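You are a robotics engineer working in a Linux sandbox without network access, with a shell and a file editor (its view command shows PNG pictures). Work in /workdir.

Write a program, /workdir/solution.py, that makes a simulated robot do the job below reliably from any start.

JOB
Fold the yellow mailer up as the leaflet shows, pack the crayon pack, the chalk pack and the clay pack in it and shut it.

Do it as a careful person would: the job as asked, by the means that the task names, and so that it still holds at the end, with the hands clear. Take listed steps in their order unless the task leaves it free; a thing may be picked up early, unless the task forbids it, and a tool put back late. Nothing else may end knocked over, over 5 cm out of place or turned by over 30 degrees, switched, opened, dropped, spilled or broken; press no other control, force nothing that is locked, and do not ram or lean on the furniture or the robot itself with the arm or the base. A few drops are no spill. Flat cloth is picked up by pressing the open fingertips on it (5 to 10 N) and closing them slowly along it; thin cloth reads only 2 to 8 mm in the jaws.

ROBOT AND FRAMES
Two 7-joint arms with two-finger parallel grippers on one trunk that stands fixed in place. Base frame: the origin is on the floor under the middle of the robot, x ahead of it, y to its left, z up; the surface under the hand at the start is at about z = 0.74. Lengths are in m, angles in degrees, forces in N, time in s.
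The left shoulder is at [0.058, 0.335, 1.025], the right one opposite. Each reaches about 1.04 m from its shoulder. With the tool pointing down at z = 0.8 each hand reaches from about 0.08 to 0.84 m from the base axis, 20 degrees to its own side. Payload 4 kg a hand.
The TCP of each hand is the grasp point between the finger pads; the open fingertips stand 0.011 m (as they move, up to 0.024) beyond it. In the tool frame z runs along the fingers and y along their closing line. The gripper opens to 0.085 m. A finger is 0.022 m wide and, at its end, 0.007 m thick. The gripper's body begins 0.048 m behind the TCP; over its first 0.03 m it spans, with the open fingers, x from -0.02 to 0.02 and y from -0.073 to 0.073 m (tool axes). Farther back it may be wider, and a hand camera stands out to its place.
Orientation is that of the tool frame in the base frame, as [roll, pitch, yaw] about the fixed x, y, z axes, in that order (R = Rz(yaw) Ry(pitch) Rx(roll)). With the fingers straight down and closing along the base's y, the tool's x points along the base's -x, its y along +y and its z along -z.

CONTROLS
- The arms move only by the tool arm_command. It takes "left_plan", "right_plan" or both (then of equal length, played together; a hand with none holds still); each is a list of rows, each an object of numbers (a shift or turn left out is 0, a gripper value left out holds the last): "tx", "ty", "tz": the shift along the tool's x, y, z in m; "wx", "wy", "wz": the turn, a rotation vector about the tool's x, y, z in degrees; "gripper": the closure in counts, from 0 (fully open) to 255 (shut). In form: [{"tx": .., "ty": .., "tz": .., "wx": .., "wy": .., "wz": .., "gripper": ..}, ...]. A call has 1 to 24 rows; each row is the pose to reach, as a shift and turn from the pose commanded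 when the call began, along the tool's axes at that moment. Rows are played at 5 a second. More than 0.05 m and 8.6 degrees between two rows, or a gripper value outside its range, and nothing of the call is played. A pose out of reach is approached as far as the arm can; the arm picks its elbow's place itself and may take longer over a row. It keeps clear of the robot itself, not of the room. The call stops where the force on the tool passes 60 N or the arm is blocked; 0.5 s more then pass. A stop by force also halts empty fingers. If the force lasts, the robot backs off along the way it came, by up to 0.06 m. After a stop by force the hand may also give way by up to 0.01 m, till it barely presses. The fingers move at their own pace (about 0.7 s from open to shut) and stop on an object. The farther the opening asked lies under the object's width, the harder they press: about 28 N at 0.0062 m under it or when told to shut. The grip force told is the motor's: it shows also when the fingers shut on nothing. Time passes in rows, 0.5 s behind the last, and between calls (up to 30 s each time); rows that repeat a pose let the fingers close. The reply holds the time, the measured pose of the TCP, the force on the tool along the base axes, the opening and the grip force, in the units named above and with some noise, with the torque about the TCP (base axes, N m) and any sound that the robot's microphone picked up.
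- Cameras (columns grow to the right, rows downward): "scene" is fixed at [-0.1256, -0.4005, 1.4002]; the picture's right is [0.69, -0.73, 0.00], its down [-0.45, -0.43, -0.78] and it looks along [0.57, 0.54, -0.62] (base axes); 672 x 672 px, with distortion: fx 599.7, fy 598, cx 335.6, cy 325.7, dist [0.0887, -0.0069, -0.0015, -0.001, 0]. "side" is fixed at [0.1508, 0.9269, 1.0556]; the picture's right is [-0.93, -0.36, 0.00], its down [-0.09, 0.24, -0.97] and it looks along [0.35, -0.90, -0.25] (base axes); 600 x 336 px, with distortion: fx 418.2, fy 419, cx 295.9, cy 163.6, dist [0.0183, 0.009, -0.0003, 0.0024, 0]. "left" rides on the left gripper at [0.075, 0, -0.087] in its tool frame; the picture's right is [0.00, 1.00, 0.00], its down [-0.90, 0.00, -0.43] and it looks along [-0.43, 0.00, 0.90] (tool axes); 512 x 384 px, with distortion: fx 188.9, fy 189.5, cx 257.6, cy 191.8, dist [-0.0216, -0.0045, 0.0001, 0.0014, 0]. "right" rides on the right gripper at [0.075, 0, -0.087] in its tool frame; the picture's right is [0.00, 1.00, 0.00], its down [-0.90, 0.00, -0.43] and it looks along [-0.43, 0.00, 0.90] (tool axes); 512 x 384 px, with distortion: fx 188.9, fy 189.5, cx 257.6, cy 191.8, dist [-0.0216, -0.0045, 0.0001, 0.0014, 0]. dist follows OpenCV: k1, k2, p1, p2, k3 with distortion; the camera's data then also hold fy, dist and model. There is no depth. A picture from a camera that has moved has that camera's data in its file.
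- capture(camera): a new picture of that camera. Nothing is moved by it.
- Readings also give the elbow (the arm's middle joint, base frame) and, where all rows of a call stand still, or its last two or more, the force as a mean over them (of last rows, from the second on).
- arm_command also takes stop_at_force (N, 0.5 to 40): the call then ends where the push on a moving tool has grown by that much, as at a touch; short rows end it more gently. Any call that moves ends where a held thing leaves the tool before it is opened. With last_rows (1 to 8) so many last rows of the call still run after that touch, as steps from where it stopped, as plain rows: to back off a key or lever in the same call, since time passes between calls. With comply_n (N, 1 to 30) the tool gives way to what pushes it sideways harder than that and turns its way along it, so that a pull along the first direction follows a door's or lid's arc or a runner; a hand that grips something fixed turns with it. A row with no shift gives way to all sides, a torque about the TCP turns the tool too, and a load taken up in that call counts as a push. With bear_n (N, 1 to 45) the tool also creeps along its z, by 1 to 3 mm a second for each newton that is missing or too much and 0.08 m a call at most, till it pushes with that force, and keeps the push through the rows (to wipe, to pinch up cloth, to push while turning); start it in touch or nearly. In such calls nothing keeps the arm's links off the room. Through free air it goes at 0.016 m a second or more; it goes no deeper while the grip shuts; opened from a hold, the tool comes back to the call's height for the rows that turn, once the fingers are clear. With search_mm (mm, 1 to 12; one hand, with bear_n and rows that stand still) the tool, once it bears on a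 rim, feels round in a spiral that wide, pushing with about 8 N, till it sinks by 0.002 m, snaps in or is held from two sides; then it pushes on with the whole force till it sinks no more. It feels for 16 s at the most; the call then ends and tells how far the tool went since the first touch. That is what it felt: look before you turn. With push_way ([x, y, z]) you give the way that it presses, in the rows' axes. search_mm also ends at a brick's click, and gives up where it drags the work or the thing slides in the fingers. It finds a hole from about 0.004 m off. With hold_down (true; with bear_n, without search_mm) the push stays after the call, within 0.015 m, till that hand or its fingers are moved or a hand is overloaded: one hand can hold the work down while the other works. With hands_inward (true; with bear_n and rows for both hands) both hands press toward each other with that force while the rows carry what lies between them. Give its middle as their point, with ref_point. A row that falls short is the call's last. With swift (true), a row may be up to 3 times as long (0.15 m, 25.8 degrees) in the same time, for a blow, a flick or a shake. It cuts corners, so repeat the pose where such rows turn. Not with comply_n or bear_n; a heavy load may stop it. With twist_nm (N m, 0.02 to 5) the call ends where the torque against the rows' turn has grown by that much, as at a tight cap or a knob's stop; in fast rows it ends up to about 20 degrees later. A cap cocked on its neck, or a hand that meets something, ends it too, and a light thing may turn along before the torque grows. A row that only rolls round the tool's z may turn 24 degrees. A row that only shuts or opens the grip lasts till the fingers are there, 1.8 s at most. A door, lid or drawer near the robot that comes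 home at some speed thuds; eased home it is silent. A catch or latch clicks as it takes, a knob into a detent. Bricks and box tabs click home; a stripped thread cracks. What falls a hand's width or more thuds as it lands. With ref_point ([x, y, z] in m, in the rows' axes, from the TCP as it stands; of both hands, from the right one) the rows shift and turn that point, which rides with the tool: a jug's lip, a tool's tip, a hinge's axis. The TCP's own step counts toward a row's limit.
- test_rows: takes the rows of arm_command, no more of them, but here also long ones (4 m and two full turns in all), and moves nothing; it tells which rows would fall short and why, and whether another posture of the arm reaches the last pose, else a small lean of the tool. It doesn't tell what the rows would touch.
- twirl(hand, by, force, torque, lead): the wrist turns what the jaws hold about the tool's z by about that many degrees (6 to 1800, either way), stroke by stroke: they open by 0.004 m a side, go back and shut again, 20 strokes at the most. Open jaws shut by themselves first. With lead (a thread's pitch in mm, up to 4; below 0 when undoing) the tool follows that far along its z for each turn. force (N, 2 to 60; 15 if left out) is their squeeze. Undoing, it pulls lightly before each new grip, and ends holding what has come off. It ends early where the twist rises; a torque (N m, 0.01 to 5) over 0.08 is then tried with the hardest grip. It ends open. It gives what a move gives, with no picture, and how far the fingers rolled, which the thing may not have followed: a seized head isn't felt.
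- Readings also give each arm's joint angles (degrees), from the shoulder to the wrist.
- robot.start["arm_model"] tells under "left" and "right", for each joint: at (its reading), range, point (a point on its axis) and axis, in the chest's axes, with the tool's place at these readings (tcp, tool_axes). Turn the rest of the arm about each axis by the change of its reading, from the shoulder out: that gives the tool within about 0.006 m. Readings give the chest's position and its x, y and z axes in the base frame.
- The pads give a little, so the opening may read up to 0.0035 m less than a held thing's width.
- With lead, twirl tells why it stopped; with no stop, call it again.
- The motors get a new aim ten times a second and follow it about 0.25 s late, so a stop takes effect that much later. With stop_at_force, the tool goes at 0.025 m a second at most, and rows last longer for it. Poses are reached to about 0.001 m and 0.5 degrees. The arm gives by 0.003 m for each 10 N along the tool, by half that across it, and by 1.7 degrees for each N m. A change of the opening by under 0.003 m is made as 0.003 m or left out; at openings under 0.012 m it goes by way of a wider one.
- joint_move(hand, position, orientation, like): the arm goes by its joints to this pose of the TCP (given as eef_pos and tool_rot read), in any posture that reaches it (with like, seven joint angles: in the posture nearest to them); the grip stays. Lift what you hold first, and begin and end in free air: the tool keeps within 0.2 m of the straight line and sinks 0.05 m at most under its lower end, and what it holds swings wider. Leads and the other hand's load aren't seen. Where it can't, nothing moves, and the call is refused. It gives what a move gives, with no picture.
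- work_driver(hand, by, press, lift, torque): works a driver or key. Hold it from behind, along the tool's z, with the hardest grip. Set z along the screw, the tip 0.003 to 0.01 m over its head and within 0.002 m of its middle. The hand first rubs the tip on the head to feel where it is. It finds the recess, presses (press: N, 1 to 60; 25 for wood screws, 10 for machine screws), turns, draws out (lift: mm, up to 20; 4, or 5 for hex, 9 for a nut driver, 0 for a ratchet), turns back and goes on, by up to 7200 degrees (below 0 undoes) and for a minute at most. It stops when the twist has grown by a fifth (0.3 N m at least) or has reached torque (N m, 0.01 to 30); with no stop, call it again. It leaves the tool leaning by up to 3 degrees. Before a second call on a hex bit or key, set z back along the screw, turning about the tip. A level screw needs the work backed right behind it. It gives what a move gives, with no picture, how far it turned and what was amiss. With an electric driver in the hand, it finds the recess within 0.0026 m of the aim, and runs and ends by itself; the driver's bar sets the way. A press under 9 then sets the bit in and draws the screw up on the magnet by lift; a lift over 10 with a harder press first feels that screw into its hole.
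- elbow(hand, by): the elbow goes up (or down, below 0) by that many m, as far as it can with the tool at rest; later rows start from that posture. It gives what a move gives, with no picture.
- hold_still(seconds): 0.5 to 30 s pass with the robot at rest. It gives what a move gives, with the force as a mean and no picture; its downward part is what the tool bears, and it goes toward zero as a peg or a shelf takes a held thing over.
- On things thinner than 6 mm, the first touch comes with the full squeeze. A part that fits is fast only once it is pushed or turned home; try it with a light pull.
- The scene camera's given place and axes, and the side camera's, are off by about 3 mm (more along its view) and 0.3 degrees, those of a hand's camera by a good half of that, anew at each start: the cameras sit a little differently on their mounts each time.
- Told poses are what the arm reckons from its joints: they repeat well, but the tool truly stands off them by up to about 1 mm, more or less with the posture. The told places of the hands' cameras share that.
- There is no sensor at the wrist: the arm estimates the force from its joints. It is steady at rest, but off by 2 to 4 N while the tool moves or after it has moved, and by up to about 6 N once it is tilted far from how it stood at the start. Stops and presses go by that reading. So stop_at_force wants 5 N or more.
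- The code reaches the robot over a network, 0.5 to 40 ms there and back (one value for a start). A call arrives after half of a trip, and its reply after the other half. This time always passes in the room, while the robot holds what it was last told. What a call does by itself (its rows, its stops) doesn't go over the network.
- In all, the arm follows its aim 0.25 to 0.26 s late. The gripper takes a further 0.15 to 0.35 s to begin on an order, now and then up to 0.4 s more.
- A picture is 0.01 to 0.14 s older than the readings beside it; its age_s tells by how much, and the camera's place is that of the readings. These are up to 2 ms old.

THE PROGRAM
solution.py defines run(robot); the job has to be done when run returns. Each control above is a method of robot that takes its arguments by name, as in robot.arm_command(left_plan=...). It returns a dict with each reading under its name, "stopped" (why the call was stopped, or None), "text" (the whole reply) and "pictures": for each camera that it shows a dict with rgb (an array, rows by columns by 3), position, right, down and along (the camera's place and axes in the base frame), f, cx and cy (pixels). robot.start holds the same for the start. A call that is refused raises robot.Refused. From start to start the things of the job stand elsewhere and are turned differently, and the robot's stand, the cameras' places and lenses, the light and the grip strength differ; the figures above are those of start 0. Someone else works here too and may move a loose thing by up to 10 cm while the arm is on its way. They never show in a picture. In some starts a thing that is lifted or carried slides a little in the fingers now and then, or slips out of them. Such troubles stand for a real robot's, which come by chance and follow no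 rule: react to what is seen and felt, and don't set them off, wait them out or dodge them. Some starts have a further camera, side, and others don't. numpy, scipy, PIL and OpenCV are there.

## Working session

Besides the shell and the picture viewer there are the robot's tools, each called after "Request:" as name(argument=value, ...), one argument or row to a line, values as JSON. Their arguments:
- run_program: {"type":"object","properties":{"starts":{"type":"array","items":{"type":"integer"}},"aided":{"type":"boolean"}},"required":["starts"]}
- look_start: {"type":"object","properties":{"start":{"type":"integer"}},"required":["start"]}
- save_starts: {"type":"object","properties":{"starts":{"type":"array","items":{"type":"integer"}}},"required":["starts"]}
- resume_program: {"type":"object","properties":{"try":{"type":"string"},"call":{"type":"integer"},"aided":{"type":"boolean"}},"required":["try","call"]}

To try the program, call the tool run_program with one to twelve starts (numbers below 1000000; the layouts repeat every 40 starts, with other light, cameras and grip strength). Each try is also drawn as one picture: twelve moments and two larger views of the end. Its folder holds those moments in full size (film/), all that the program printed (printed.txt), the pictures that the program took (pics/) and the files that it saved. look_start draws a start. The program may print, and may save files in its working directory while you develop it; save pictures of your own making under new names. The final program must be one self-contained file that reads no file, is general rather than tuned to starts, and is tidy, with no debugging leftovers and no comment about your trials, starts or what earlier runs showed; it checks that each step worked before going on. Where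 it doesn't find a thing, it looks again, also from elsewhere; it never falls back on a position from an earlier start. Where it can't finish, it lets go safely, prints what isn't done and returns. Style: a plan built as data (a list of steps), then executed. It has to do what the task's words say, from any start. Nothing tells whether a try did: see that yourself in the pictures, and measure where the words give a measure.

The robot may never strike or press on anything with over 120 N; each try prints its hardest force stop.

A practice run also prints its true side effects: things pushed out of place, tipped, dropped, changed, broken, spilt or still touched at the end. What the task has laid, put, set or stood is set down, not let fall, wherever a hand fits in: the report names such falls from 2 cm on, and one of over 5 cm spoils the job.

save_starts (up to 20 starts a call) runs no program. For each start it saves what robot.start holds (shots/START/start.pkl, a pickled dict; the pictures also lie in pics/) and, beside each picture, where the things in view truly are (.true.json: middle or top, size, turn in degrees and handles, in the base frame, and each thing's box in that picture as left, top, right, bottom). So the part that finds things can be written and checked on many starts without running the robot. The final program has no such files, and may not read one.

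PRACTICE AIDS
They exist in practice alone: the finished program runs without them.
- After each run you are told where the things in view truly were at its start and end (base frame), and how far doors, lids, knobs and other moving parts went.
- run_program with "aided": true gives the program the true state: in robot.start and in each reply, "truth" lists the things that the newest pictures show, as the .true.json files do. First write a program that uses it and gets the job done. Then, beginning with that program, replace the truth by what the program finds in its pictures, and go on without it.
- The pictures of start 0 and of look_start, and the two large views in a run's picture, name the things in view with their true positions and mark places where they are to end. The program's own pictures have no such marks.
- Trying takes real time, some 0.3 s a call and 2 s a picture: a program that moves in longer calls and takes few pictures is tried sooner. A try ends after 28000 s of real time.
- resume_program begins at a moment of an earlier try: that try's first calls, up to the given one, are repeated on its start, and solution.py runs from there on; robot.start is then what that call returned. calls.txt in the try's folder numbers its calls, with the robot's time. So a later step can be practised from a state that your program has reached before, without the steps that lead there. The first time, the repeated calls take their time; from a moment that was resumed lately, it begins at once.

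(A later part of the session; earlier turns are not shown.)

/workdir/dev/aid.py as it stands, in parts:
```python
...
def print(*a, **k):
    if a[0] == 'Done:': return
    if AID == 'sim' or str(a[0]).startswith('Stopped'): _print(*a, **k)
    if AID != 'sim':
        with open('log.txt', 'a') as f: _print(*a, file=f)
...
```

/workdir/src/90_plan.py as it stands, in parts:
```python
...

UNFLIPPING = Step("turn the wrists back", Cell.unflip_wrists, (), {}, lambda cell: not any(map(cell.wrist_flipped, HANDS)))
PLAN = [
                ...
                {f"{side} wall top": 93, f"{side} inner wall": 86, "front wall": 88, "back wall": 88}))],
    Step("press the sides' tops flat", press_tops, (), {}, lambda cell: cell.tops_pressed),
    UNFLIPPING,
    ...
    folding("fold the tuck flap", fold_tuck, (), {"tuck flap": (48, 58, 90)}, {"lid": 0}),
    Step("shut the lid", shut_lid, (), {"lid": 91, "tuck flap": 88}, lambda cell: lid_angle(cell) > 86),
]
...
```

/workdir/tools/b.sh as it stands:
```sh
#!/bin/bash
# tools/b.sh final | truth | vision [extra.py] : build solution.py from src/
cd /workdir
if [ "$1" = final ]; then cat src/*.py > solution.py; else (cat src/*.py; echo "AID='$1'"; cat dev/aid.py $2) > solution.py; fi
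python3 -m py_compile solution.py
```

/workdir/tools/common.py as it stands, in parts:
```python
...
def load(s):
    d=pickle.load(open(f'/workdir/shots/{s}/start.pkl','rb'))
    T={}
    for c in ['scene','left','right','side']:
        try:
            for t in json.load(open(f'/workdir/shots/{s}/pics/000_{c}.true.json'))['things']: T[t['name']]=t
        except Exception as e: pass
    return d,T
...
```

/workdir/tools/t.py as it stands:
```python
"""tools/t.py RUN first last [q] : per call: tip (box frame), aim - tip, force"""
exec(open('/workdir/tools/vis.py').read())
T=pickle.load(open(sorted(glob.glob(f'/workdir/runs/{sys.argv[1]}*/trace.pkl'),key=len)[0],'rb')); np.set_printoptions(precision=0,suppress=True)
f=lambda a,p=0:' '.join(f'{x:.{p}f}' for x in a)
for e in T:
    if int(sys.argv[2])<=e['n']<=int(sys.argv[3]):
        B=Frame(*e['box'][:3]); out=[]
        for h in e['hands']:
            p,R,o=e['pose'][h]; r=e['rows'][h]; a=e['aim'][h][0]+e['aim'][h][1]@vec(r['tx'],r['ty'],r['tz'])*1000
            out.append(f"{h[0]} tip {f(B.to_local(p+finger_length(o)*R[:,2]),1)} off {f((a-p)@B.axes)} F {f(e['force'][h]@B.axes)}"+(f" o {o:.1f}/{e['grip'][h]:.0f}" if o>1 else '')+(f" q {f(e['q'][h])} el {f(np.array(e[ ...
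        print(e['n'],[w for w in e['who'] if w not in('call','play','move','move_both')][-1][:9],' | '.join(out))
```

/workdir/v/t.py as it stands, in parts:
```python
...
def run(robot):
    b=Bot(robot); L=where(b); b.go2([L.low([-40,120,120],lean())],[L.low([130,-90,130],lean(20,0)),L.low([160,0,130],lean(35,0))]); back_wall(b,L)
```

```bash
cd /workdir && cut -c1-170 runs/065_start41/log.txt && python3 - <<'E'
import pickle,subprocess,numpy as np
T=pickle.load(open('runs/065_start41/trace.pkl','rb'))
def show(st,a,b,*q):
    n=[e['n'] for e in T if e['step']==st]
    print(subprocess.run(['python3','tools/t.py','065_start41',str(n[0]+a),str(n[-1]-b),*q],capture_output=True,text=True).stdout)
show("press the sides' tops flat",0,1); show('shut the lid',7,1)
for e in T:
    if e['step'].startswith('turn the wr'): print(e['n'],e['time'],np.round(e['q']['right']),e['text'][:200].replace('\n',' | ') if not e['hands'] else '')
E
```

```text
[315 476s F3] start: [444.  218.3 -95. ] bw=90 | q0.77 [ 0.1  0.7 -0.3] 
[322 486s F31] press the sides' tops flat: [444. 218. -95.] rlw=1 | q0.79 [ 0.   1.4 -0.4] 
[327 502s F3] turn the wrists back: [444.  218.1 -95. ] rlw=1 | q0.75 [-0.2  1.  -0.3] 
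[336 522s F3] bring the box near the packs: [468.  128.4 -95. ] rlw=1 | q0.84 [-0.4  0.3 -0.2] 
    packs [ 309. -128.   13.  -73.    0.] [289. -50.  13. -82.   0.] [271.  27.  13. -74.   0.]
[348 542s F38] fold the right wing in: [467.2 128.9 -95. ] rlw=93 llw=0 | q0.84 [-0.4  0.4  0.1] llw-4
[361 564s F35] fold the left wing in: [466.2 127.9 -95. ] llw=94 | q0.83 [-0.4 -0.3  0. ] 
    in box {}
[384 593s F3] pack the crayon pack: [466.2 127.9 -95. ]  | q0.83 [-0.7 -0.3  0.2] 
    packs [-21.  -0.  11.  -0.   0.] [288. -51.  13. -82.   0.] [270.  27.  13. -74.   0.]
    in box {'cra': -21}
[394 606s F2] push the crayon pack aside: [466.2 127.9 -95. ]  | q0.86 [-0.2 -0.6 -0.1] 
    packs [-49.  -1.  11.  -1.   0.] [288. -50.  13. -82.   0.] [270.  28.  13. -74.   0.]
    in box {'cra': -49}
[417 633s F3] pack the chalk pack: [466.2 127.9 -95. ]  | q0.83 [-0.3 -0.5  0. ] 
    packs [-49.  -1.  11.  -1.   0.] [21. -1. 11. -1.  0.] [270.  28.  13. -74.   0.]
    in box {'cra': -49, 'cha': 22}
[427 647s F3] push the chalk pack aside: [466.2 127.9 -95. ]  | q0.82 [-0.3 -0.6 -0.1] 
    packs [-49.  -1.  11.  -1.   0.] [48. -1. 11. -1.  0.] [270.  28.  13. -74.   0.]
    in box {'cra': -49, 'cha': 48}
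[450 677s F3] pack the clay pack: [466.2 127.9 -95. ]  | q0.84 [-0.1 -0.7  0. ] 
    packs [-49.  -1.  11.  -1.   0.] [47. -1. 11. -1.  0.] [-3. -3. 11. -0.  0.]
    in box {'cra': -49, 'cha': 47, 'cla': -1}
[461 695s F5] fold the tuck flap: [466.5 127.9 -95. ] lid=1 tuck=58 | q0.86 [-0.4 -0.5 -0.1] 
[478 728s F6] shut the lid: [460.4 133.  -95. ] lid=91 tuck=88 | q0.84 [ 0.   0.4 -0.1] tuck+5
316 lead_hand l tip -91.4 -12.0 72.8 off 2 -0 -1 F 2 -0 0 | r tip 90.9 -12.3 71.0 off -1 0 1 F 2 1 -0
317 lead_hand l tip -90.5 -11.9 61.9 off 1 -0 -14 F -1 -5 31 | r tip 90.1 -12.2 62.2 off -1 0 -14 F 4 -3 26
318 lead_hand l tip -91.4 -12.4 70.5 off 2 0 -1 F 0 -0 1 | r tip 90.4 -12.5 69.7 off -1 1 0 F 3 2 -1
319 lead_hand l tip -91.0 -12.6 130.4 off 1 1 -0 F -1 -0 0 | r tip 90.6 -12.4 129.2 off -1 0 1 F 1 1 -0

469 shut_lid r tip -0.4 -19.4 78.7 off 0 -1 -2 F 0 1 4 o 29.6/4
470 shut_lid r tip -0.7 -37.4 80.1 off 1 -1 -2 F 1 3 4 o 62.9/1
471 shut_lid r tip -1.3 -38.1 45.3 off 1 -1 -2 F 1 2 5 o 62.9/2
472 shut_lid r tip -0.4 -54.2 139.4 off 0 -1 -1 F 3 3 1 o 62.3/0
473 shut_lid r tip -0.6 -31.6 111.3 off 1 -1 -1 F 1 0 1
474 shut_lid r tip -0.3 -31.1 62.8 off 0 -1 -1 F 1 0 0
475 shut_lid r tip -0.3 -31.5 131.6 off 0 -1 -2 F 2 1 -1

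323 488.4 [ 58.  26.  68.  74. 156. -96.   5.] 
324 499.8 [-11.  23. -45.  71.  16.  92. 149.] time: 499.8 | left_eef_pos: [0.4807, 0.3003, 1.1209] | left_tool_rot: [179.9, 0.0, 179.8] | left_ft_force: [-0.3, -1.4, -0.3] | left_ft_torque: [0.2, -0.01, 0.02] | left_opening: 0.0 | left_gripper_force: 23.1 | le
325 502.0 [ 29.  36. -41.  62.  23.  89. 110.] 
```

```bash
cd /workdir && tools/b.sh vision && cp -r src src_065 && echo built
```

```text
built
```

Request:
run_program(
  starts=[80,82,88,95,96,97,107,110,113,119,84,100],
  aided=true,
)

```text
start 80: the program ran to its end; ended at 746 s after 487 calls; force stops 0; side effects: none; picture: runs/066_start80/film.png
truly, at the start (base frame, m): yellow mailer middle [0.352, 0.209, 0.741], turned -52.0 degrees; crayon pack middle [0.304, -0.157, 0.753], turned -74.0 degrees; yellow mailer inside top [0.355, 0.211, 0.743], turned -52.0 degrees; chalk pack middle [0.382, -0.14, 0.753], turned -83.0 degrees; clay pack middle [0.46, -0.123, 0.753], turned -75.0 degrees; art goods tray middle [0.382, -0.14, 0.747], turned -78.0 degrees; green plug middle [0.477, -0.327, 0.746], turned -90.0 degrees; green plug middle [0.477, -0.353, 0.746], turned -90.0 degrees; green lead middle [0.591, -0.34, 0.743]; yellow mailer lid middle [0.475, 0.304, 0.741], turned to -0.0 degrees (shut 90.0, open 0.0); yellow mailer tuck flap middle [0.533, 0.349, 0.741], turned to -0.0 degrees (shut 90.0, open 0.0); yellow mailer right inner wall middle [0.467, 0.06, 0.741], turned to -0.0 degrees (shut 90.0, open 0.0); yellow mailer back wall middle [0.414, 0.257, 0.741], turned to -0.0 degrees (shut 90.0, open 0.0); yellow mailer right lid wing middle [0.538, 0.222, 0.741], turned to 0.0 degrees (shut 90.0, open 0.0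); yellow mailer left lid wing middle [0.411, 0.386, 0.741], turned to 0.0 degrees (shut 90.0, open 0.0); blue plug middle [0.477, -0.387, 0.746], turned -90.0 degrees
truly, at the end (base frame, m): yellow mailer middle [0.464, 0.135, 0.741], turned -95.0 degrees; crayon pack middle [0.469, 0.187, 0.751], turned -5.0 degrees; yellow mailer inside top [0.468, 0.135, 0.743], turned -95.0 degrees; chalk pack middle [0.46, 0.087, 0.751], turned -7.0 degrees; clay pack middle [0.466, 0.136, 0.751], turned -6.0 degrees; yellow mailer left wall top middle [0.472, 0.225, 0.8], turned to 94.1 degrees (shut 90.0, open 0.0); yellow mailer right wall top middle [0.457, 0.045, 0.8], turned to 94.0 degrees (shut 90.0, open 0.0); yellow mailer left lid wing middle [0.473, 0.215, 0.777], turned to 93.5 degrees (shut 90.0, open 0.0); yellow mailer right lid wing middle [0.459, 0.055, 0.777], turned to 93.4 degrees (shut 90.0, open 0.0); yellow mailer left outer wall middle [0.473, 0.228, 0.771], turned to 89.6 degrees (shut 90.0, open 0.0); yellow mailer right outer wall middle [0.456, 0.042, 0.771], turned to 89.6 degrees (shut 90.0, open 0.0); yellow mailer left front ear middle [0.444, 0.227, 0.77], turned to 89.4 degrees (shut 90.0, open 0.0); yellow mailer left inner wall middle [0.472, 0.221, 0.771], turned to 85.2 degrees (shut 90.0, open 0.0); yellow mailer right front ear middle [0.429, 0.048, 0.77], turned to 89.4 degrees (shut 90.0, open 0.0); yellow mailer right inner wall middle [0.457, 0.049, 0.771], turned to 85.3 degrees (shut 90.0, open 0.0); yellow mailer left back ear middle [0.499, 0.222, 0.769], turned to 89.4 degrees (shut 90.0, open 0.0)
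truly, parts that move: yellow mailer lid turns from 90 (shut) to 0 (open) degrees: -0 at the start, -12.5 to 91.5 on the way, 91.5 at the end; yellow mailer tuck flap turns from 90 (shut) to 0 (open) degrees: -0 at the start, -0 to 128.7 on the way, 88.1 at the end; yellow mailer right inner wall turns from 90 (shut) to 0 (open) degrees: -0 at the start, -16.4 to 109.7 on the way, 85.3 at the end; yellow mailer back wall turns from 90 (shut) to 0 (open) degrees: -0 at the start, -0 to 144.9 on the way, 91.3 at the end; yellow mailer right lid wing turns from 90 (shut) to 0 (open) degrees: 0 at the start, 0 to 172 on the way, 93.4 at the end; yellow mailer left lid wing turns from 90 (shut) to 0 (open) degrees: 0 at the start, 0 to 172 on the way, 93.5 at the end; yellow mailer right back ear turns from 90 (shut) to 0 (open) degrees: 0 at the start, -16 to 172 on the way, 89.4 at the end; yellow mailer left back ear turns from 90 (shut) to 0 (open) degrees: 0 at the start, -15.9 to 172 on the way, 89.4 at the end

start 82: the program ran to its end; ended at 729 s after 486 calls; force stops 0; side effects: none; picture: runs/066_start82/film.png
truly, at the start (base frame, m): yellow mailer middle [0.329, 0.181, 0.741], turned -101.0 degrees; crayon pack middle [0.31, -0.171, 0.753], turned -71.0 degrees; yellow mailer inside top [0.333, 0.18, 0.743], turned -101.0 degrees; chalk pack middle [0.387, -0.151, 0.753], turned -80.0 degrees; clay pack middle [0.465, -0.131, 0.753], turned -72.0 degrees; mailer leaflet middle [0.725, 0.226, 0.873], turned -72.0 degrees; yellow mailer left lid wing middle [0.502, 0.252, 0.741], turned to 0.0 degrees (shut 90.0, open 0.0); art goods tray middle [0.387, -0.151, 0.747], turned -75.0 degrees; yellow mailer left back ear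 middle [0.427, 0.275, 0.741], turned to 0.0 degrees (shut 90.0, open 0.0); green plug middle [0.477, -0.327, 0.746], turned -90.0 degrees; yellow mailer tuck flap middle [0.553, 0.136, 0.741], turned to -0.0 degrees (shut 90.0, open 0.0); yellow mailer lid middle [0.481, 0.15, 0.741], turned to -0.0 degrees (shut 90.0, open 0.0); green plug middle [0.477, -0.353, 0.746], turned -90.0 degrees; green lead middle [0.591, -0.34, 0.743]; yellow mailer left wall top middle [0.36, 0.334, 0.741], turned to -0.0 degrees (shut 90.0, open 0.0); yellow mailer left inner wall middle [0.366, 0.365, 0.741], turned to -0.0 degrees (shut 90.0, open 0.0)
truly, at the end (base frame, m): yellow mailer middle [0.458, 0.136, 0.741], turned -95.0 degrees; crayon pack middle [0.459, 0.188, 0.751], turned -6.0 degrees; yellow mailer inside top [0.462, 0.136, 0.743], turned -95.0 degrees; chalk pack middle [0.45, 0.085, 0.751], turned -6.0 degrees; clay pack middle [0.454, 0.136, 0.751], turned -5.0 degrees; yellow mailer left wall top middle [0.465, 0.226, 0.8], turned to 94.2 degrees (shut 90.0, open 0.0); yellow mailer right wall top middle [0.451, 0.046, 0.8], turned to 94.1 degrees (shut 90.0, open 0.0); yellow mailer left lid wing middle [0.466, 0.216, 0.777], turned to 93.4 degrees (shut 90.0, open 0.0); yellow mailer left outer wall middle [0.465, 0.229, 0.771], turned to 89.6 degrees (shut 90.0, open 0.0); yellow mailer right lid wing middle [0.453, 0.055, 0.777], turned to 93.1 degrees (shut 90.0, open 0.0); yellow mailer left inner wall middle [0.465, 0.222, 0.771], turned to 85.1 degrees (shut 90.0, open 0.0); yellow mailer left front ear middle [0.437, 0.228, 0.77], turned to 89.4 degrees (shut 90.0, open 0.0); yellow mailer right outer wall middle [0.45, 0.043, 0.771], turned to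 89.6 degrees (shut 90.0, open 0.0); yellow mailer right front ear middle [0.423, 0.048, 0.77], turned to 89.4 degrees (shut 90.0, open 0.0); yellow mailer right inner wall middle [0.451, 0.05, 0.771], turned to 85.2 degrees (shut 90.0, open 0.0); yellow mailer left back ear middle [0.492, 0.224, 0.769], turned to 89.4 degrees (shut 90.0, open 0.0)
truly, parts that move: yellow mailer left lid wing turns from 90 (shut) to 0 (open) degrees: 0 at the start, 0 to 172 on the way, 93.4 at the end; yellow mailer left back ear turns from 90 (shut) to 0 (open) degrees: 0 at the start, -16.7 to 172 on the way, 89.4 at the end; yellow mailer tuck flap turns from 90 (shut) to 0 (open) degrees: -0 at the start, -0 to 126.9 on the way, 88.1 at the end; yellow mailer lid turns from 90 (shut) to 0 (open) degrees: -0 at the start, -11.2 to 91.5 on the way, 91.5 at the end; yellow mailer left wall top turns from 90 (shut) to 0 (open) degrees: -0 at the start, -0 to 111.2 on the way, 94.2 at the end; yellow mailer left inner wall turns from 90 (shut) to 0 (open) degrees: -0 at the start, -0.1 to 105.2 on the way, 85.1 at the end; yellow mailer left outer wall turns from 90 (shut) to 0 (open) degrees: -0 at the start, -0.1 to 90.5 on the way, 89.6 at the end; yellow mailer back wall turns from 90 (shut) to 0 (open) degrees: -0 at the start, -0 to 145.2 on the way, 91.3 at the end

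start 88: the program ran to its end; ended at 722 s after 473 calls; force stops 0; side effects: none; picture: runs/066_start88/film.png
truly, at the start (base frame, m): yellow mailer middle [0.336, 0.179, 0.741], turned -120.0 degrees; crayon pack middle [0.299, -0.171, 0.753], turned -73.0 degrees; yellow mailer inside top [0.339, 0.177, 0.743], turned -120.0 degrees; chalk pack middle [0.377, -0.154, 0.753], turned -82.0 degrees; clay pack middle [0.455, -0.136, 0.753], turned -74.0 degrees; yellow mailer left lid wing middle [0.522, 0.192, 0.741], turned to 0.0 degrees (shut 90.0, open 0.0); green plug middle [0.477, -0.327, 0.746], turned -90.0 degrees; yellow mailer left back ear middle [0.457, 0.237, 0.741], turned to 0.0 degrees (shut 90.0, open 0.0); green plug middle [0.477, -0.353, 0.746], turned -90.0 degrees; art goods tray middle [0.377, -0.154, 0.747], turned -77.0 degrees; yellow mailer lid middle [0.471, 0.102, 0.741], turned to -0.0 degrees (shut 90.0, open 0.0); yellow mailer back wall middle [0.404, 0.14, 0.741], turned to -0.0 degrees (shut 90.0, open 0.0); green lead middle [0.591, -0.34, 0.743]; yellow mailer left outer wall middle [0.396, 0.286, 0.741], turned to -0.0 degrees (shut 90.0, open 0.0); blue plug middle [0.477, -0.387, 0.746], turned -90.0 degrees; yellow mailer left wall top middle [0.412, 0.314, 0.741], turned to -0.0 degrees (shut 90.0, open 0.0)
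truly, at the end (base frame, m): yellow mailer middle [0.464, 0.134, 0.741], turned -95.0 degrees; crayon pack middle [0.466, 0.185, 0.751], turned -4.0 degrees; yellow mailer inside top [0.468, 0.134, 0.743], turned -95.0 degrees; chalk pack middle [0.459, 0.084, 0.751], turned -12.0 degrees; clay pack middle [0.466, 0.132, 0.751], turned -6.0 degrees; yellow mailer left wall top middle [0.472, 0.224, 0.8], turned to 94.1 degrees (shut 90.0, open 0.0); yellow mailer right wall top middle [0.456, 0.045, 0.8], turned to 94.1 degrees (shut 90.0, open 0.0); yellow mailer left lid wing middle [0.473, 0.215, 0.777], turned to 93.7 degrees (shut 90.0, open 0.0); yellow mailer left outer wall middle [0.472, 0.228, 0.771], turned to 89.6 degrees (shut 90.0, open 0.0); yellow mailer right lid wing middle [0.458, 0.054, 0.777], turned to 93.2 degrees (shut 90.0, open 0.0); yellow mailer left front ear middle [0.444, 0.227, 0.77], turned to 89.4 degrees (shut 90.0, open 0.0); yellow mailer left inner wall middle [0.472, 0.22, 0.771], turned to 85.1 degrees (shut 90.0, open 0.0); yellow mailer right outer wall middle [0.455, 0.041, 0.771], turned to 89.6 degrees (shut 90.0, open 0.0); yellow mailer right front ear middle [0.428, 0.047, 0.77], turned to 89.4 degrees (shut 90.0, open 0.0); yellow mailer right inner wall middle [0.456, 0.048, 0.771], turned to 85.2 degrees (shut 90.0, open 0.0); yellow mailer left back ear middle [0.499, 0.222, 0.769], turned to 89.4 degrees (shut 90.0, open 0.0)
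truly, parts that move: yellow mailer left lid wing turns from 90 (shut) to 0 (open) degrees: 0 at the start, 0 to 172 on the way, 93.7 at the end; yellow mailer left back ear turns from 90 (shut) to 0 (open) degrees: 0 at the start, -16.1 to 172 on the way, 89.4 at the end; yellow mailer lid turns from 90 (shut) to 0 (open) degrees: -0 at the start, -13 to 91.5 on the way, 91.5 at the end; yellow mailer back wall turns from 90 (shut) to 0 (open) degrees: -0 at the start, -0 to 144.9 on the way, 91.3 at the end; yellow mailer left outer wall turns from 90 (shut) to 0 (open) degrees: -0 at the start, -0.1 to 90.4 on the way, 89.6 at the end; yellow mailer left wall top turns from 90 (shut) to 0 (open) degrees: -0 at the start, -0 to 110.4 on the way, 94.1 at the end; yellow mailer left inner wall turns from 90 (shut) to 0 (open) degrees: -0 at the start, -0.1 to 109.6 on the way, 85.1 at the end; yellow mailer left front ear turns from 90 (shut) to 0 (open) degrees: -0 at the start, -27.5 to 172 on the way, 89.4 at the end

start 95: the program ran to its end; ended at 743 s after 484 calls; force stops 0; side effects: none; picture: runs/066_start95/film.png
truly, at the start (base frame, m): yellow mailer middle [0.361, 0.084, 0.741], turned -110.0 degrees; crayon pack middle [0.344, -0.243, 0.753], turned -82.0 degrees; yellow mailer inside top [0.365, 0.082, 0.743], turned -110.0 degrees; chalk pack middle [0.424, -0.238, 0.753], turned -91.0 degrees; clay pack middle [0.504, -0.233, 0.753], turned -83.0 degrees; green plug middle [0.527, -0.427, 0.746], turned -90.0 degrees; green plug middle [0.527, -0.453, 0.746], turned -90.0 degrees; blue plug middle [0.527, -0.487, 0.746], turned -90.0 degrees; blue plug middle [0.527, -0.513, 0.746], turned -90.0 degrees; green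 lead middle [0.641, -0.44, 0.743]; blue lead middle [0.641, -0.5, 0.743]; art goods tray middle [0.424, -0.238, 0.747], turned -86.0 degrees; yellow mailer back wall middle [0.435, 0.057, 0.741], turned to -0.0 degrees (shut 90.0, open 0.0); yellow mailer right outer wall middle [0.32, -0.032, 0.741], turned to -0.0 degrees (shut 90.0, open 0.0); yellow mailer right back ear middle [0.396, -0.047, 0.741], turned to 0.0 degrees (shut 90.0, open 0.0); yellow mailer front wall middle [0.288, 0.11, 0.741], turned to 0.0 degrees (shut 90.0, open 0.0)
truly, at the end (base frame, m): yellow mailer middle [0.466, 0.136, 0.741], turned -95.0 degrees; crayon pack middle [0.468, 0.188, 0.751], turned -5.0 degrees; yellow mailer inside top [0.47, 0.135, 0.743], turned -95.0 degrees; chalk pack middle [0.457, 0.087, 0.751], turned -7.0 degrees; clay pack middle [0.463, 0.137, 0.751], turned -6.0 degrees; yellow mailer left wall top middle [0.475, 0.226, 0.8], turned to 94.2 degrees (shut 90.0, open 0.0); yellow mailer right wall top middle [0.458, 0.046, 0.8], turned to 94.1 degrees (shut 90.0, open 0.0); yellow mailer left lid wing middle [0.475, 0.216, 0.777], turned to 93.6 degrees (shut 90.0, open 0.0); yellow mailer left outer wall middle [0.475, 0.229, 0.771], turned to 89.6 degrees (shut 90.0, open 0.0); yellow mailer right lid wing middle [0.46, 0.055, 0.777], turned to 93.3 degrees (shut 90.0, open 0.0); yellow mailer left front ear middle [0.447, 0.228, 0.77], turned to 89.4 degrees (shut 90.0, open 0.0); yellow mailer left inner wall middle [0.474, 0.222, 0.771], turned to 85.1 degrees (shut 90.0, open 0.0); yellow mailer right outer wall middle [0.458, 0.043, 0.771], turned to 89.6 degrees (shut 90.0, open 0.0); yellow mailer right front ear middle [0.43, 0.049, 0.77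], turned to 89.4 degrees (shut 90.0, open 0.0); yellow mailer right inner wall middle [0.458, 0.05, 0.771], turned to 85.2 degrees (shut 90.0, open 0.0); yellow mailer lid middle [0.467, 0.136, 0.798], turned to 91.5 degrees (shut 90.0, open 0.0)
truly, parts that move: yellow mailer back wall turns from 90 (shut) to 0 (open) degrees: -0 at the start, -0 to 144.8 on the way, 91.3 at the end; yellow mailer right outer wall turns from 90 (shut) to 0 (open) degrees: -0 at the start, -0.1 to 99.3 on the way, 89.6 at the end; yellow mailer right back ear turns from 90 (shut) to 0 (open) degrees: 0 at the start, -16.1 to 172 on the way, 89.4 at the end; yellow mailer front wall turns from 90 (shut) to 0 (open) degrees: 0 at the start, 0 to 146.9 on the way, 89.1 at the end; yellow mailer left inner wall turns from 90 (shut) to 0 (open) degrees: -0 at the start, -0.1 to 101 on the way, 85.1 at the end; yellow mailer left wall top turns from 90 (shut) to 0 (open) degrees: -0 at the start, -0 to 110 on the way, 94.2 at the end; yellow mailer left outer wall turns from 90 (shut) to 0 (open) degrees: -0 at the start, -0.1 to 90.4 on the way, 89.6 at the end; yellow mailer left back ear turns from 90 (shut) to 0 (open) degrees: 0 at the start, -16.1 to 172 on the way, 89.4 at the end

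start 96: the program ran to its end; ended at 718 s after 466 calls; force stops 0; side effects: none; picture: runs/066_start96/film.png
truly, at the start (base frame, m): yellow mailer middle [0.382, 0.182, 0.741], turned -110.0 degrees; crayon pack middle [0.425, -0.146, 0.753], turned -77.0 degrees; yellow mailer inside top [0.386, 0.181, 0.743], turned -110.0 degrees; chalk pack middle [0.504, -0.134, 0.753], turned -86.0 degrees; clay pack middle [0.583, -0.122, 0.753], turned -78.0 degrees; yellow mailer left back ear middle [0.493, 0.261, 0.741], turned to 0.0 degrees (shut 90.0, open 0.0); yellow mailer left lid wing middle [0.564, 0.226, 0.741], turned to 0.0 degrees (shut 90.0, open 0.0); yellow mailer back wall middle [0.456, 0.155, 0.741], turned to -0.0 degrees (shut 90.0, open 0.0); yellow mailer lid middle [0.528, 0.129, 0.741], turned to -0.0 degrees (shut 90.0, open 0.0); art goods tray middle [0.504, -0.134, 0.747], turned -81.0 degrees; yellow mailer left outer wall middle [0.425, 0.298, 0.741], turned to -0.0 degrees (shut 90.0, open 0.0); yellow mailer tuck flap middle [0.597, 0.104, 0.741], turned to -0.0 degrees (shut 90.0, open 0.0); yellow mailer left wall top middle [0.436, 0.329, 0.741], turned to -0.0 degrees (shut 90.0, open 0.0); yellow mailer right lid wing middle [0.493, 0.032, 0.741], turned to 0.0 degrees (shut 90.0, open 0.0); yellow mailer left inner wall middle [0.447, 0.359, 0.741], turned to -0.0 degrees (shut 90.0, open 0.0); yellow mailer right back ear middle [0.417, 0.052, 0.741], turned to 0.0 degrees (shut 90.0, open 0.0)
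truly, at the end (base frame, m): yellow mailer middle [0.464, 0.135, 0.741], turned -95.0 degrees; crayon pack middle [0.465, 0.189, 0.751], turned -7.0 degrees; yellow mailer inside top [0.468, 0.135, 0.743], turned -95.0 degrees; chalk pack middle [0.457, 0.086, 0.751], turned -6.0 degrees; clay pack middle [0.461, 0.136, 0.751], turned -5.0 degrees; yellow mailer left wall top middle [0.472, 0.225, 0.8], turned to 94.3 degrees (shut 90.0, open 0.0); yellow mailer right wall top middle [0.456, 0.045, 0.8], turned to 93.9 degrees (shut 90.0, open 0.0); yellow mailer left lid wing middle [0.472, 0.215, 0.777], turned to 93.5 degrees (shut 90.0, open 0.0); yellow mailer left outer wall middle [0.472, 0.228, 0.771], turned to 89.6 degrees (shut 90.0, open 0.0); yellow mailer right lid wing middle [0.458, 0.055, 0.777], turned to 93.1 degrees (shut 90.0, open 0.0); yellow mailer left front ear middle [0.444, 0.227, 0.77], turned to 89.4 degrees (shut 90.0, open 0.0); yellow mailer left inner wall middle [0.472, 0.221, 0.771], turned to 85.0 degrees (shut 90.0, open 0.0); yellow mailer right outer wall middle [0.456, 0.042, 0.771], turned to 89.6 degrees (shut 90.0, open 0.0); yellow mailer right front ear middle [0.428, 0.048, 0.77], turned to 89.4 degrees (shut 90.0, open 0.0); yellow mailer right inner wall middle [0.456, 0.049, 0.771], turned to 85.4 degrees (shut 90.0, open 0.0); yellow mailer left back ear middle [0.499, 0.223, 0.769], turned to 89.4 degrees (shut 90.0, open 0.0)
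truly, parts that move: yellow mailer left back ear turns from 90 (shut) to 0 (open) degrees: 0 at the start, -15.4 to 172 on the way, 89.4 at the end; yellow mailer left lid wing turns from 90 (shut) to 0 (open) degrees: 0 at the start, 0 to 172 on the way, 93.5 at the end; yellow mailer back wall turns from 90 (shut) to 0 (open) degrees: -0 at the start, -0 to 144.8 on the way, 91.3 at the end; yellow mailer lid turns from 90 (shut) to 0 (open) degrees: -0 at the start, -12 to 91.5 on the way, 91.5 at the end; yellow mailer left outer wall turns from 90 (shut) to 0 (open) degrees: -0 at the start, -0.1 to 90.4 on the way, 89.6 at the end; yellow mailer tuck flap turns from 90 (shut) to 0 (open) degrees: -0 at the start, -0 to 124.5 on the way, 88.1 at the end; yellow mailer left wall top turns from 90 (shut) to 0 (open) degrees: -0 at the start, -0 to 110.7 on the way, 94.3 at the end; yellow mailer right lid wing turns from 90 (shut) to 0 (open) degrees: 0 at the start, 0 to 172 on the way, 93.1 at the end

start 97: the program ran to its end; ended at 736 s after 481 calls; force stops 0; side effects: none; picture: runs/066_start97/film.png
truly, at the start (base frame, m): yellow mailer middle [0.403, 0.196, 0.741], turned -77.0 degrees; crayon pack middle [0.424, -0.139, 0.753], turned -97.0 degrees; yellow mailer inside top [0.407, 0.197, 0.743], turned -77.0 degrees; chalk pack middle [0.503, -0.154, 0.753], turned -106.0 degrees; clay pack middle [0.581, -0.169, 0.753], turned -98.0 degrees; art goods tray middle [0.503, -0.154, 0.747], turned -101.0 degrees; yellow mailer back wall middle [0.479, 0.214, 0.741], turned to -0.0 degrees (shut 90.0, open 0.0); yellow mailer lid middle [0.554, 0.232, 0.741], turned to -0.0 degrees (shut 90.0, open 0.0); yellow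 mailer right back ear middle [0.503, 0.106, 0.741], turned to 0.0 degrees (shut 90.0, open 0.0); yellow mailer right lid wing middle [0.578, 0.132, 0.741], turned to 0.0 degrees (shut 90.0, open 0.0); green plug middle [0.577, -0.327, 0.746], turned -90.0 degrees; yellow mailer tuck flap middle [0.625, 0.249, 0.741], turned to -0.0 degrees (shut 90.0, open 0.0); yellow mailer right outer wall middle [0.431, 0.077, 0.741], turned to -0.0 degrees (shut 90.0, open 0.0); yellow mailer left lid wing middle [0.53, 0.333, 0.741], turned to 0.0 degrees (shut 90.0, open 0.0); yellow mailer left back ear middle [0.452, 0.322, 0.741], turned to 0.0 degrees (shut 90.0, open 0.0); green plug middle [0.577, -0.353, 0.746], turned -90.0 degrees
truly, at the end (base frame, m): yellow mailer middle [0.463, 0.137, 0.741], turned -95.0 degrees; crayon pack middle [0.466, 0.187, 0.751], turned -6.0 degrees; yellow mailer inside top [0.467, 0.137, 0.743], turned -95.0 degrees; chalk pack middle [0.458, 0.088, 0.751], turned -4.0 degrees; clay pack middle [0.46, 0.135, 0.751], turned -5.0 degrees; yellow mailer left wall top middle [0.47, 0.227, 0.8], turned to 94.1 degrees (shut 90.0, open 0.0); yellow mailer right wall top middle [0.455, 0.047, 0.8], turned to 94.1 degrees (shut 90.0, open 0.0); yellow mailer left lid wing middle [0.471, 0.218, 0.777], turned to 93.7 degrees (shut 90.0, open 0.0); yellow mailer left outer wall middle [0.47, 0.23, 0.771], turned to 89.6 degrees (shut 90.0, open 0.0); yellow mailer right lid wing middle [0.457, 0.057, 0.777], turned to 93.1 degrees (shut 90.0, open 0.0); yellow mailer left front ear middle [0.442, 0.229, 0.77], turned to 89.4 degrees (shut 90.0, open 0.0); yellow mailer left inner wall middle [0.47, 0.223, 0.771], turned to 85.2 degrees (shut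 90.0, open 0.0); yellow mailer right outer wall middle [0.455, 0.044, 0.771], turned to 89.6 degrees (shut 90.0, open 0.0); yellow mailer right front ear middle [0.427, 0.05, 0.77], turned to 89.4 degrees (shut 90.0, open 0.0); yellow mailer right inner wall middle [0.456, 0.051, 0.771], turned to 85.2 degrees (shut 90.0, open 0.0); yellow mailer lid middle [0.463, 0.137, 0.798], turned to 91.5 degrees (shut 90.0, open 0.0)
truly, parts that move: yellow mailer back wall turns from 90 (shut) to 0 (open) degrees: -0 at the start, -0 to 144.9 on the way, 91.3 at the end; yellow mailer lid turns from 90 (shut) to 0 (open) degrees: -0 at the start, -12.8 to 91.5 on the way, 91.5 at the end; yellow mailer right back ear turns from 90 (shut) to 0 (open) degrees: 0 at the start, -16.3 to 172 on the way, 89.4 at the end; yellow mailer right lid wing turns from 90 (shut) to 0 (open) degrees: 0 at the start, 0 to 172 on the way, 93.1 at the end; yellow mailer tuck flap turns from 90 (shut) to 0 (open) degrees: -0 at the start, -0 to 120.7 on the way, 88.1 at the end; yellow mailer right outer wall turns from 90 (shut) to 0 (open) degrees: -0 at the start, -0.1 to 95.9 on the way, 89.6 at the end; yellow mailer left lid wing turns from 90 (shut) to 0 (open) degrees: 0 at the start, 0 to 172 on the way, 93.7 at the end; yellow mailer left back ear turns from 90 (shut) to 0 (open) degrees: 0 at the start, -16.2 to 172 on the way, 89.4 at the end

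start 107: the program ran to its end; ended at 795 s after 526 calls; force stops 0; side effects: none; picture: runs/066_start107/film.png
truly, at the start (base frame, m): yellow mailer middle [0.314, 0.275, 0.741], turned -122.0 degrees; crayon pack middle [0.47, -0.099, 0.753], turned 101.0 degrees; yellow mailer inside top [0.317, 0.273, 0.743], turned -122.0 degrees; chalk pack middle [0.391, -0.11, 0.753], turned 92.0 degrees; clay pack middle [0.312, -0.12, 0.753], turned 100.0 degrees; blue plug middle [0.477, -0.337, 0.746], turned -90.0 degrees; blue plug middle [0.477, -0.363, 0.746], turned -90.0 degrees; green plug middle [0.477, -0.303, 0.746], turned -90.0 degrees; green plug middle [0.477, -0.277, 0.746], turned -90.0 degrees; blue lead middle [0.591, -0.35, 0.743]; green lead middle [0.591, -0.29, 0.743]; yellow mailer left back ear middle [0.438, 0.33, 0.741], turned to 0.0 degrees (shut 90.0, open 0.0); yellow mailer left inner wall middle [0.412, 0.435, 0.741], turned to -0.0 degrees (shut 90.0, open 0.0); yellow mailer left wall top middle [0.396, 0.408, 0.741], turned to -0.0 degrees (shut 90.0, open 0.0); yellow mailer left lid wing middle [0.5, 0.282, 0.741], turned to 0.0 degrees (shut 90.0, open 0.0); yellow mailer left outer wall middle [0.378, 0.38, 0.741], turned to -0.0 degrees (shut 90.0, open 0.0)
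truly, at the end (base frame, m): yellow mailer middle [0.461, 0.135, 0.741], turned -95.0 degrees; crayon pack middle [0.466, 0.187, 0.751], turned 170.0 degrees; yellow mailer inside top [0.465, 0.135, 0.743], turned -95.0 degrees; chalk pack middle [0.45, 0.088, 0.751], turned 172.0 degrees; clay pack middle [0.457, 0.136, 0.751], turned 174.0 degrees; yellow mailer right wall top middle [0.452, 0.045, 0.8], turned to 94.0 degrees (shut 90.0, open 0.0); yellow mailer left wall top middle [0.469, 0.225, 0.8], turned to 94.3 degrees (shut 90.0, open 0.0); yellow mailer right lid wing middle [0.453, 0.055, 0.786], turned to 93.2 degrees (shut 90.0, open 0.0); yellow mailer left lid wing middle [0.468, 0.215, 0.786], turned to 93.7 degrees (shut 90.0, open 0.0); yellow mailer lid middle [0.463, 0.135, 0.807], turned to 83.1 degrees (shut 90.0, open 0.0); yellow mailer right outer wall middle [0.452, 0.042, 0.771], turned to 89.5 degrees (shut 90.0, open 0.0); yellow mailer left outer wall middle [0.469, 0.228, 0.771], turned to 89.5 degrees (shut 90.0, open 0.0); yellow mailer right inner wall middle [0.452, 0.049, 0.771], turned to 85.3 degrees (shut 90.0, open 0.0); yellow mailer right front ear middle [0.424, 0.048, 0.77], turned to 89.4 degrees (shut 90.0, open 0.0); yellow mailer left front ear middle [0.441, 0.228, 0.77], turned to 89.4 degrees (shut 90.0, open 0.0); yellow mailer left inner wall middle [0.469, 0.221, 0.771], turned to 85.0 degrees (shut 90.0, open 0.0)
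truly, parts that move: yellow mailer left back ear turns from 90 (shut) to 0 (open) degrees: 0 at the start, -15 to 172 on the way, 89.4 at the end; yellow mailer left inner wall turns from 90 (shut) to 0 (open) degrees: -0 at the start, -0.1 to 109.6 on the way, 85 at the end; yellow mailer left wall top turns from 90 (shut) to 0 (open) degrees: -0 at the start, -0 to 112.3 on the way, 94.3 at the end; yellow mailer left lid wing turns from 90 (shut) to 0 (open) degrees: 0 at the start, 0 to 172 on the way, 93.7 at the end; yellow mailer left outer wall turns from 90 (shut) to 0 (open) degrees: -0 at the start, -0.1 to 90.4 on the way, 89.5 at the end; yellow mailer lid turns from 90 (shut) to 0 (open) degrees: -0 at the start, -12.9 to 85 on the way, 83.1 at the end; yellow mailer back wall turns from 90 (shut) to 0 (open) degrees: -0 at the start, -0 to 144.6 on the way, 89.3 at the end; yellow mailer right lid wing turns from 90 (shut) to 0 (open) degrees: 0 at the start, 0 to 172 on the way, 93.2 at the end
Stopped: 'shut the lid' didn't work in 4 attempts. Not done: shut the lid.

start 110: the program ran to its end; ended at 763 s after 486 calls; force stops 0; side effects: none; picture: runs/066_start110/film.png
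truly, at the start (base frame, m): yellow mailer middle [0.394, 0.307, 0.741], turned -85.0 degrees; crayon pack middle [0.368, -0.06, 0.753], turned -92.0 degrees; yellow mailer inside top [0.398, 0.308, 0.743], turned -85.0 degrees; chalk pack middle [0.447, -0.068, 0.753], turned -101.0 degrees; clay pack middle [0.527, -0.077, 0.753], turned -93.0 degrees; art goods tray middle [0.447, -0.068, 0.747], turned -96.0 degrees; yellow mailer left lid wing middle [0.54, 0.423, 0.741], turned to 0.0 degrees (shut 90.0, open 0.0); yellow mailer left back ear middle [0.462, 0.425, 0.741], turned to 0.0 degrees (shut 90.0, open 0.0); yellow mailer right inner wall middle [0.41, 0.12, 0.741], turned to -0.0 degrees (shut 90.0, open 0.0); yellow mailer left inner wall middle [0.378, 0.494, 0.741], turned to -0.0 degrees (shut 90.0, open 0.0); yellow mailer left wall top middle [0.381, 0.463, 0.741], turned to -0.0 degrees (shut 90.0, open 0.0); yellow mailer right wall top middle [0.408, 0.152, 0.741], turned to -0.0 degrees (shut 90.0, open 0.0); yellow mailer left outer wall middle [0.384, 0.43, 0.741], turned to -0.0 degrees (shut 90.0, open 0.0); green plug middle [0.527, -0.227, 0.746], turned -90.0 degrees; yellow mailer lid middle [0.549, 0.32, 0.741], turned to -0.0 degrees (shut 90.0, open 0.0); yellow mailer right outer wall middle [0.405, 0.185, 0.741], turned to -0.0 degrees (shut 90.0, open 0.0)
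truly, at the end (base frame, m): yellow mailer middle [0.473, 0.151, 0.741], turned -95.0 degrees; crayon pack middle [0.474, 0.2, 0.751], turned -4.0 degrees; yellow mailer inside top [0.477, 0.151, 0.743], turned -95.0 degrees; chalk pack middle [0.462, 0.102, 0.751], turned -7.0 degrees; clay pack middle [0.47, 0.15, 0.751], turned -5.0 degrees; yellow mailer right wall top middle [0.465, 0.062, 0.8], turned to 94.0 degrees (shut 90.0, open 0.0); yellow mailer left wall top middle [0.481, 0.241, 0.8], turned to 94.6 degrees (shut 90.0, open 0.0); yellow mailer right lid wing middle [0.466, 0.071, 0.786], turned to 93.2 degrees (shut 90.0, open 0.0); yellow mailer left lid wing middle [0.48, 0.232, 0.786], turned to 93.7 degrees (shut 90.0, open 0.0); yellow mailer lid middle [0.476, 0.151, 0.807], turned to 83.0 degrees (shut 90.0, open 0.0); yellow mailer right outer wall middle [0.465, 0.058, 0.771], turned to 89.5 degrees (shut 90.0, open 0.0); yellow mailer right front ear middle [0.438, 0.064, 0.77], turned to 89.4 degrees (shut 90.0, open 0.0); yellow mailer right inner wall middle [0.466, 0.065, 0.771], turned to 85.3 degrees (shut 90.0, open 0.0); yellow mailer left outer wall middle [0.481, 0.245, 0.771], turned to 89.5 degrees (shut 90.0, open 0.0); yellow mailer left front ear middle [0.453, 0.244, 0.77], turned to 89.4 degrees (shut 90.0, open 0.0); yellow mailer left inner wall middle [0.48, 0.238, 0.771], turned to 84.7 degrees (shut 90.0, open 0.0)
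truly, parts that move: yellow mailer left lid wing turns from 90 (shut) to 0 (open) degrees: 0 at the start, 0 to 172 on the way, 93.7 at the end; yellow mailer left back ear turns from 90 (shut) to 0 (open) degrees: 0 at the start, -15.7 to 172 on the way, 89.4 at the end; yellow mailer right inner wall turns from 90 (shut) to 0 (open) degrees: -0 at the start, -15.9 to 108.8 on the way, 85.3 at the end; yellow mailer left inner wall turns from 90 (shut) to 0 (open) degrees: -0 at the start, -0.1 to 109.5 on the way, 84.7 at the end; yellow mailer left wall top turns from 90 (shut) to 0 (open) degrees: -0 at the start, -0 to 107.8 on the way, 94.6 at the end; yellow mailer right wall top turns from 90 (shut) to 0 (open) degrees: -0 at the start, -0 to 119.3 on the way, 94 at the end; yellow mailer left outer wall turns from 90 (shut) to 0 (open) degrees: -0 at the start, -0.1 to 90.4 on the way, 89.5 at the end; yellow mailer lid turns from 90 (shut) to 0 (open) degrees: -0 at the start, -12.4 to 85 on the way, 83 at the end
Stopped: 'shut the lid' didn't work in 4 attempts. Not done: shut the lid.

start 113: the program ran to its end; ended at 770 s after 481 calls; force stops 0; side effects: none; picture: runs/066_start113/film.png
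truly, at the start (base frame, m): yellow mailer middle [0.404, 0.208, 0.741], turned -114.0 degrees; crayon pack middle [0.39, -0.147, 0.753], turned -90.0 degrees; yellow mailer inside top [0.408, 0.206, 0.743], turned -114.0 degrees; chalk pack middle [0.47, -0.152, 0.753], turned -99.0 degrees; clay pack middle [0.549, -0.158, 0.753], turned -91.0 degrees; art goods tray middle [0.47, -0.152, 0.747], turned -94.0 degrees; yellow mailer left back ear middle [0.52, 0.278, 0.741], turned to 0.0 degrees (shut 90.0, open 0.0); yellow mailer back wall middle [0.476, 0.176, 0.741], turned to -0.0 degrees (shut 90.0, open 0.0); yellow mailer left outer wall middle [0.454, 0.32, 0.741], turned to -0.0 degrees (shut 90.0, open 0.0); yellow mailer left lid wing middle [0.588, 0.239, 0.741], turned to 0.0 degrees (shut 90.0, open 0.0); green plug middle [0.577, -0.327, 0.746], turned -90.0 degrees; yellow mailer left wall top middle [0.467, 0.35, 0.741], turned to -0.0 degrees (shut 90.0, open 0.0); yellow mailer lid middle [0.547, 0.145, 0.741], turned to -0.0 degrees (shut 90.0, open 0.0); yellow mailer left inner wall middle [0.48, 0.38, 0.741], turned to -0.0 degrees (shut 90.0, open 0.0); green plug middle [0.577, -0.353, 0.746], turned -90.0 degrees; yellow mailer left front ear middle [0.379, 0.341, 0.741], turned to -0.0 degrees (shut 90.0, open 0.0)
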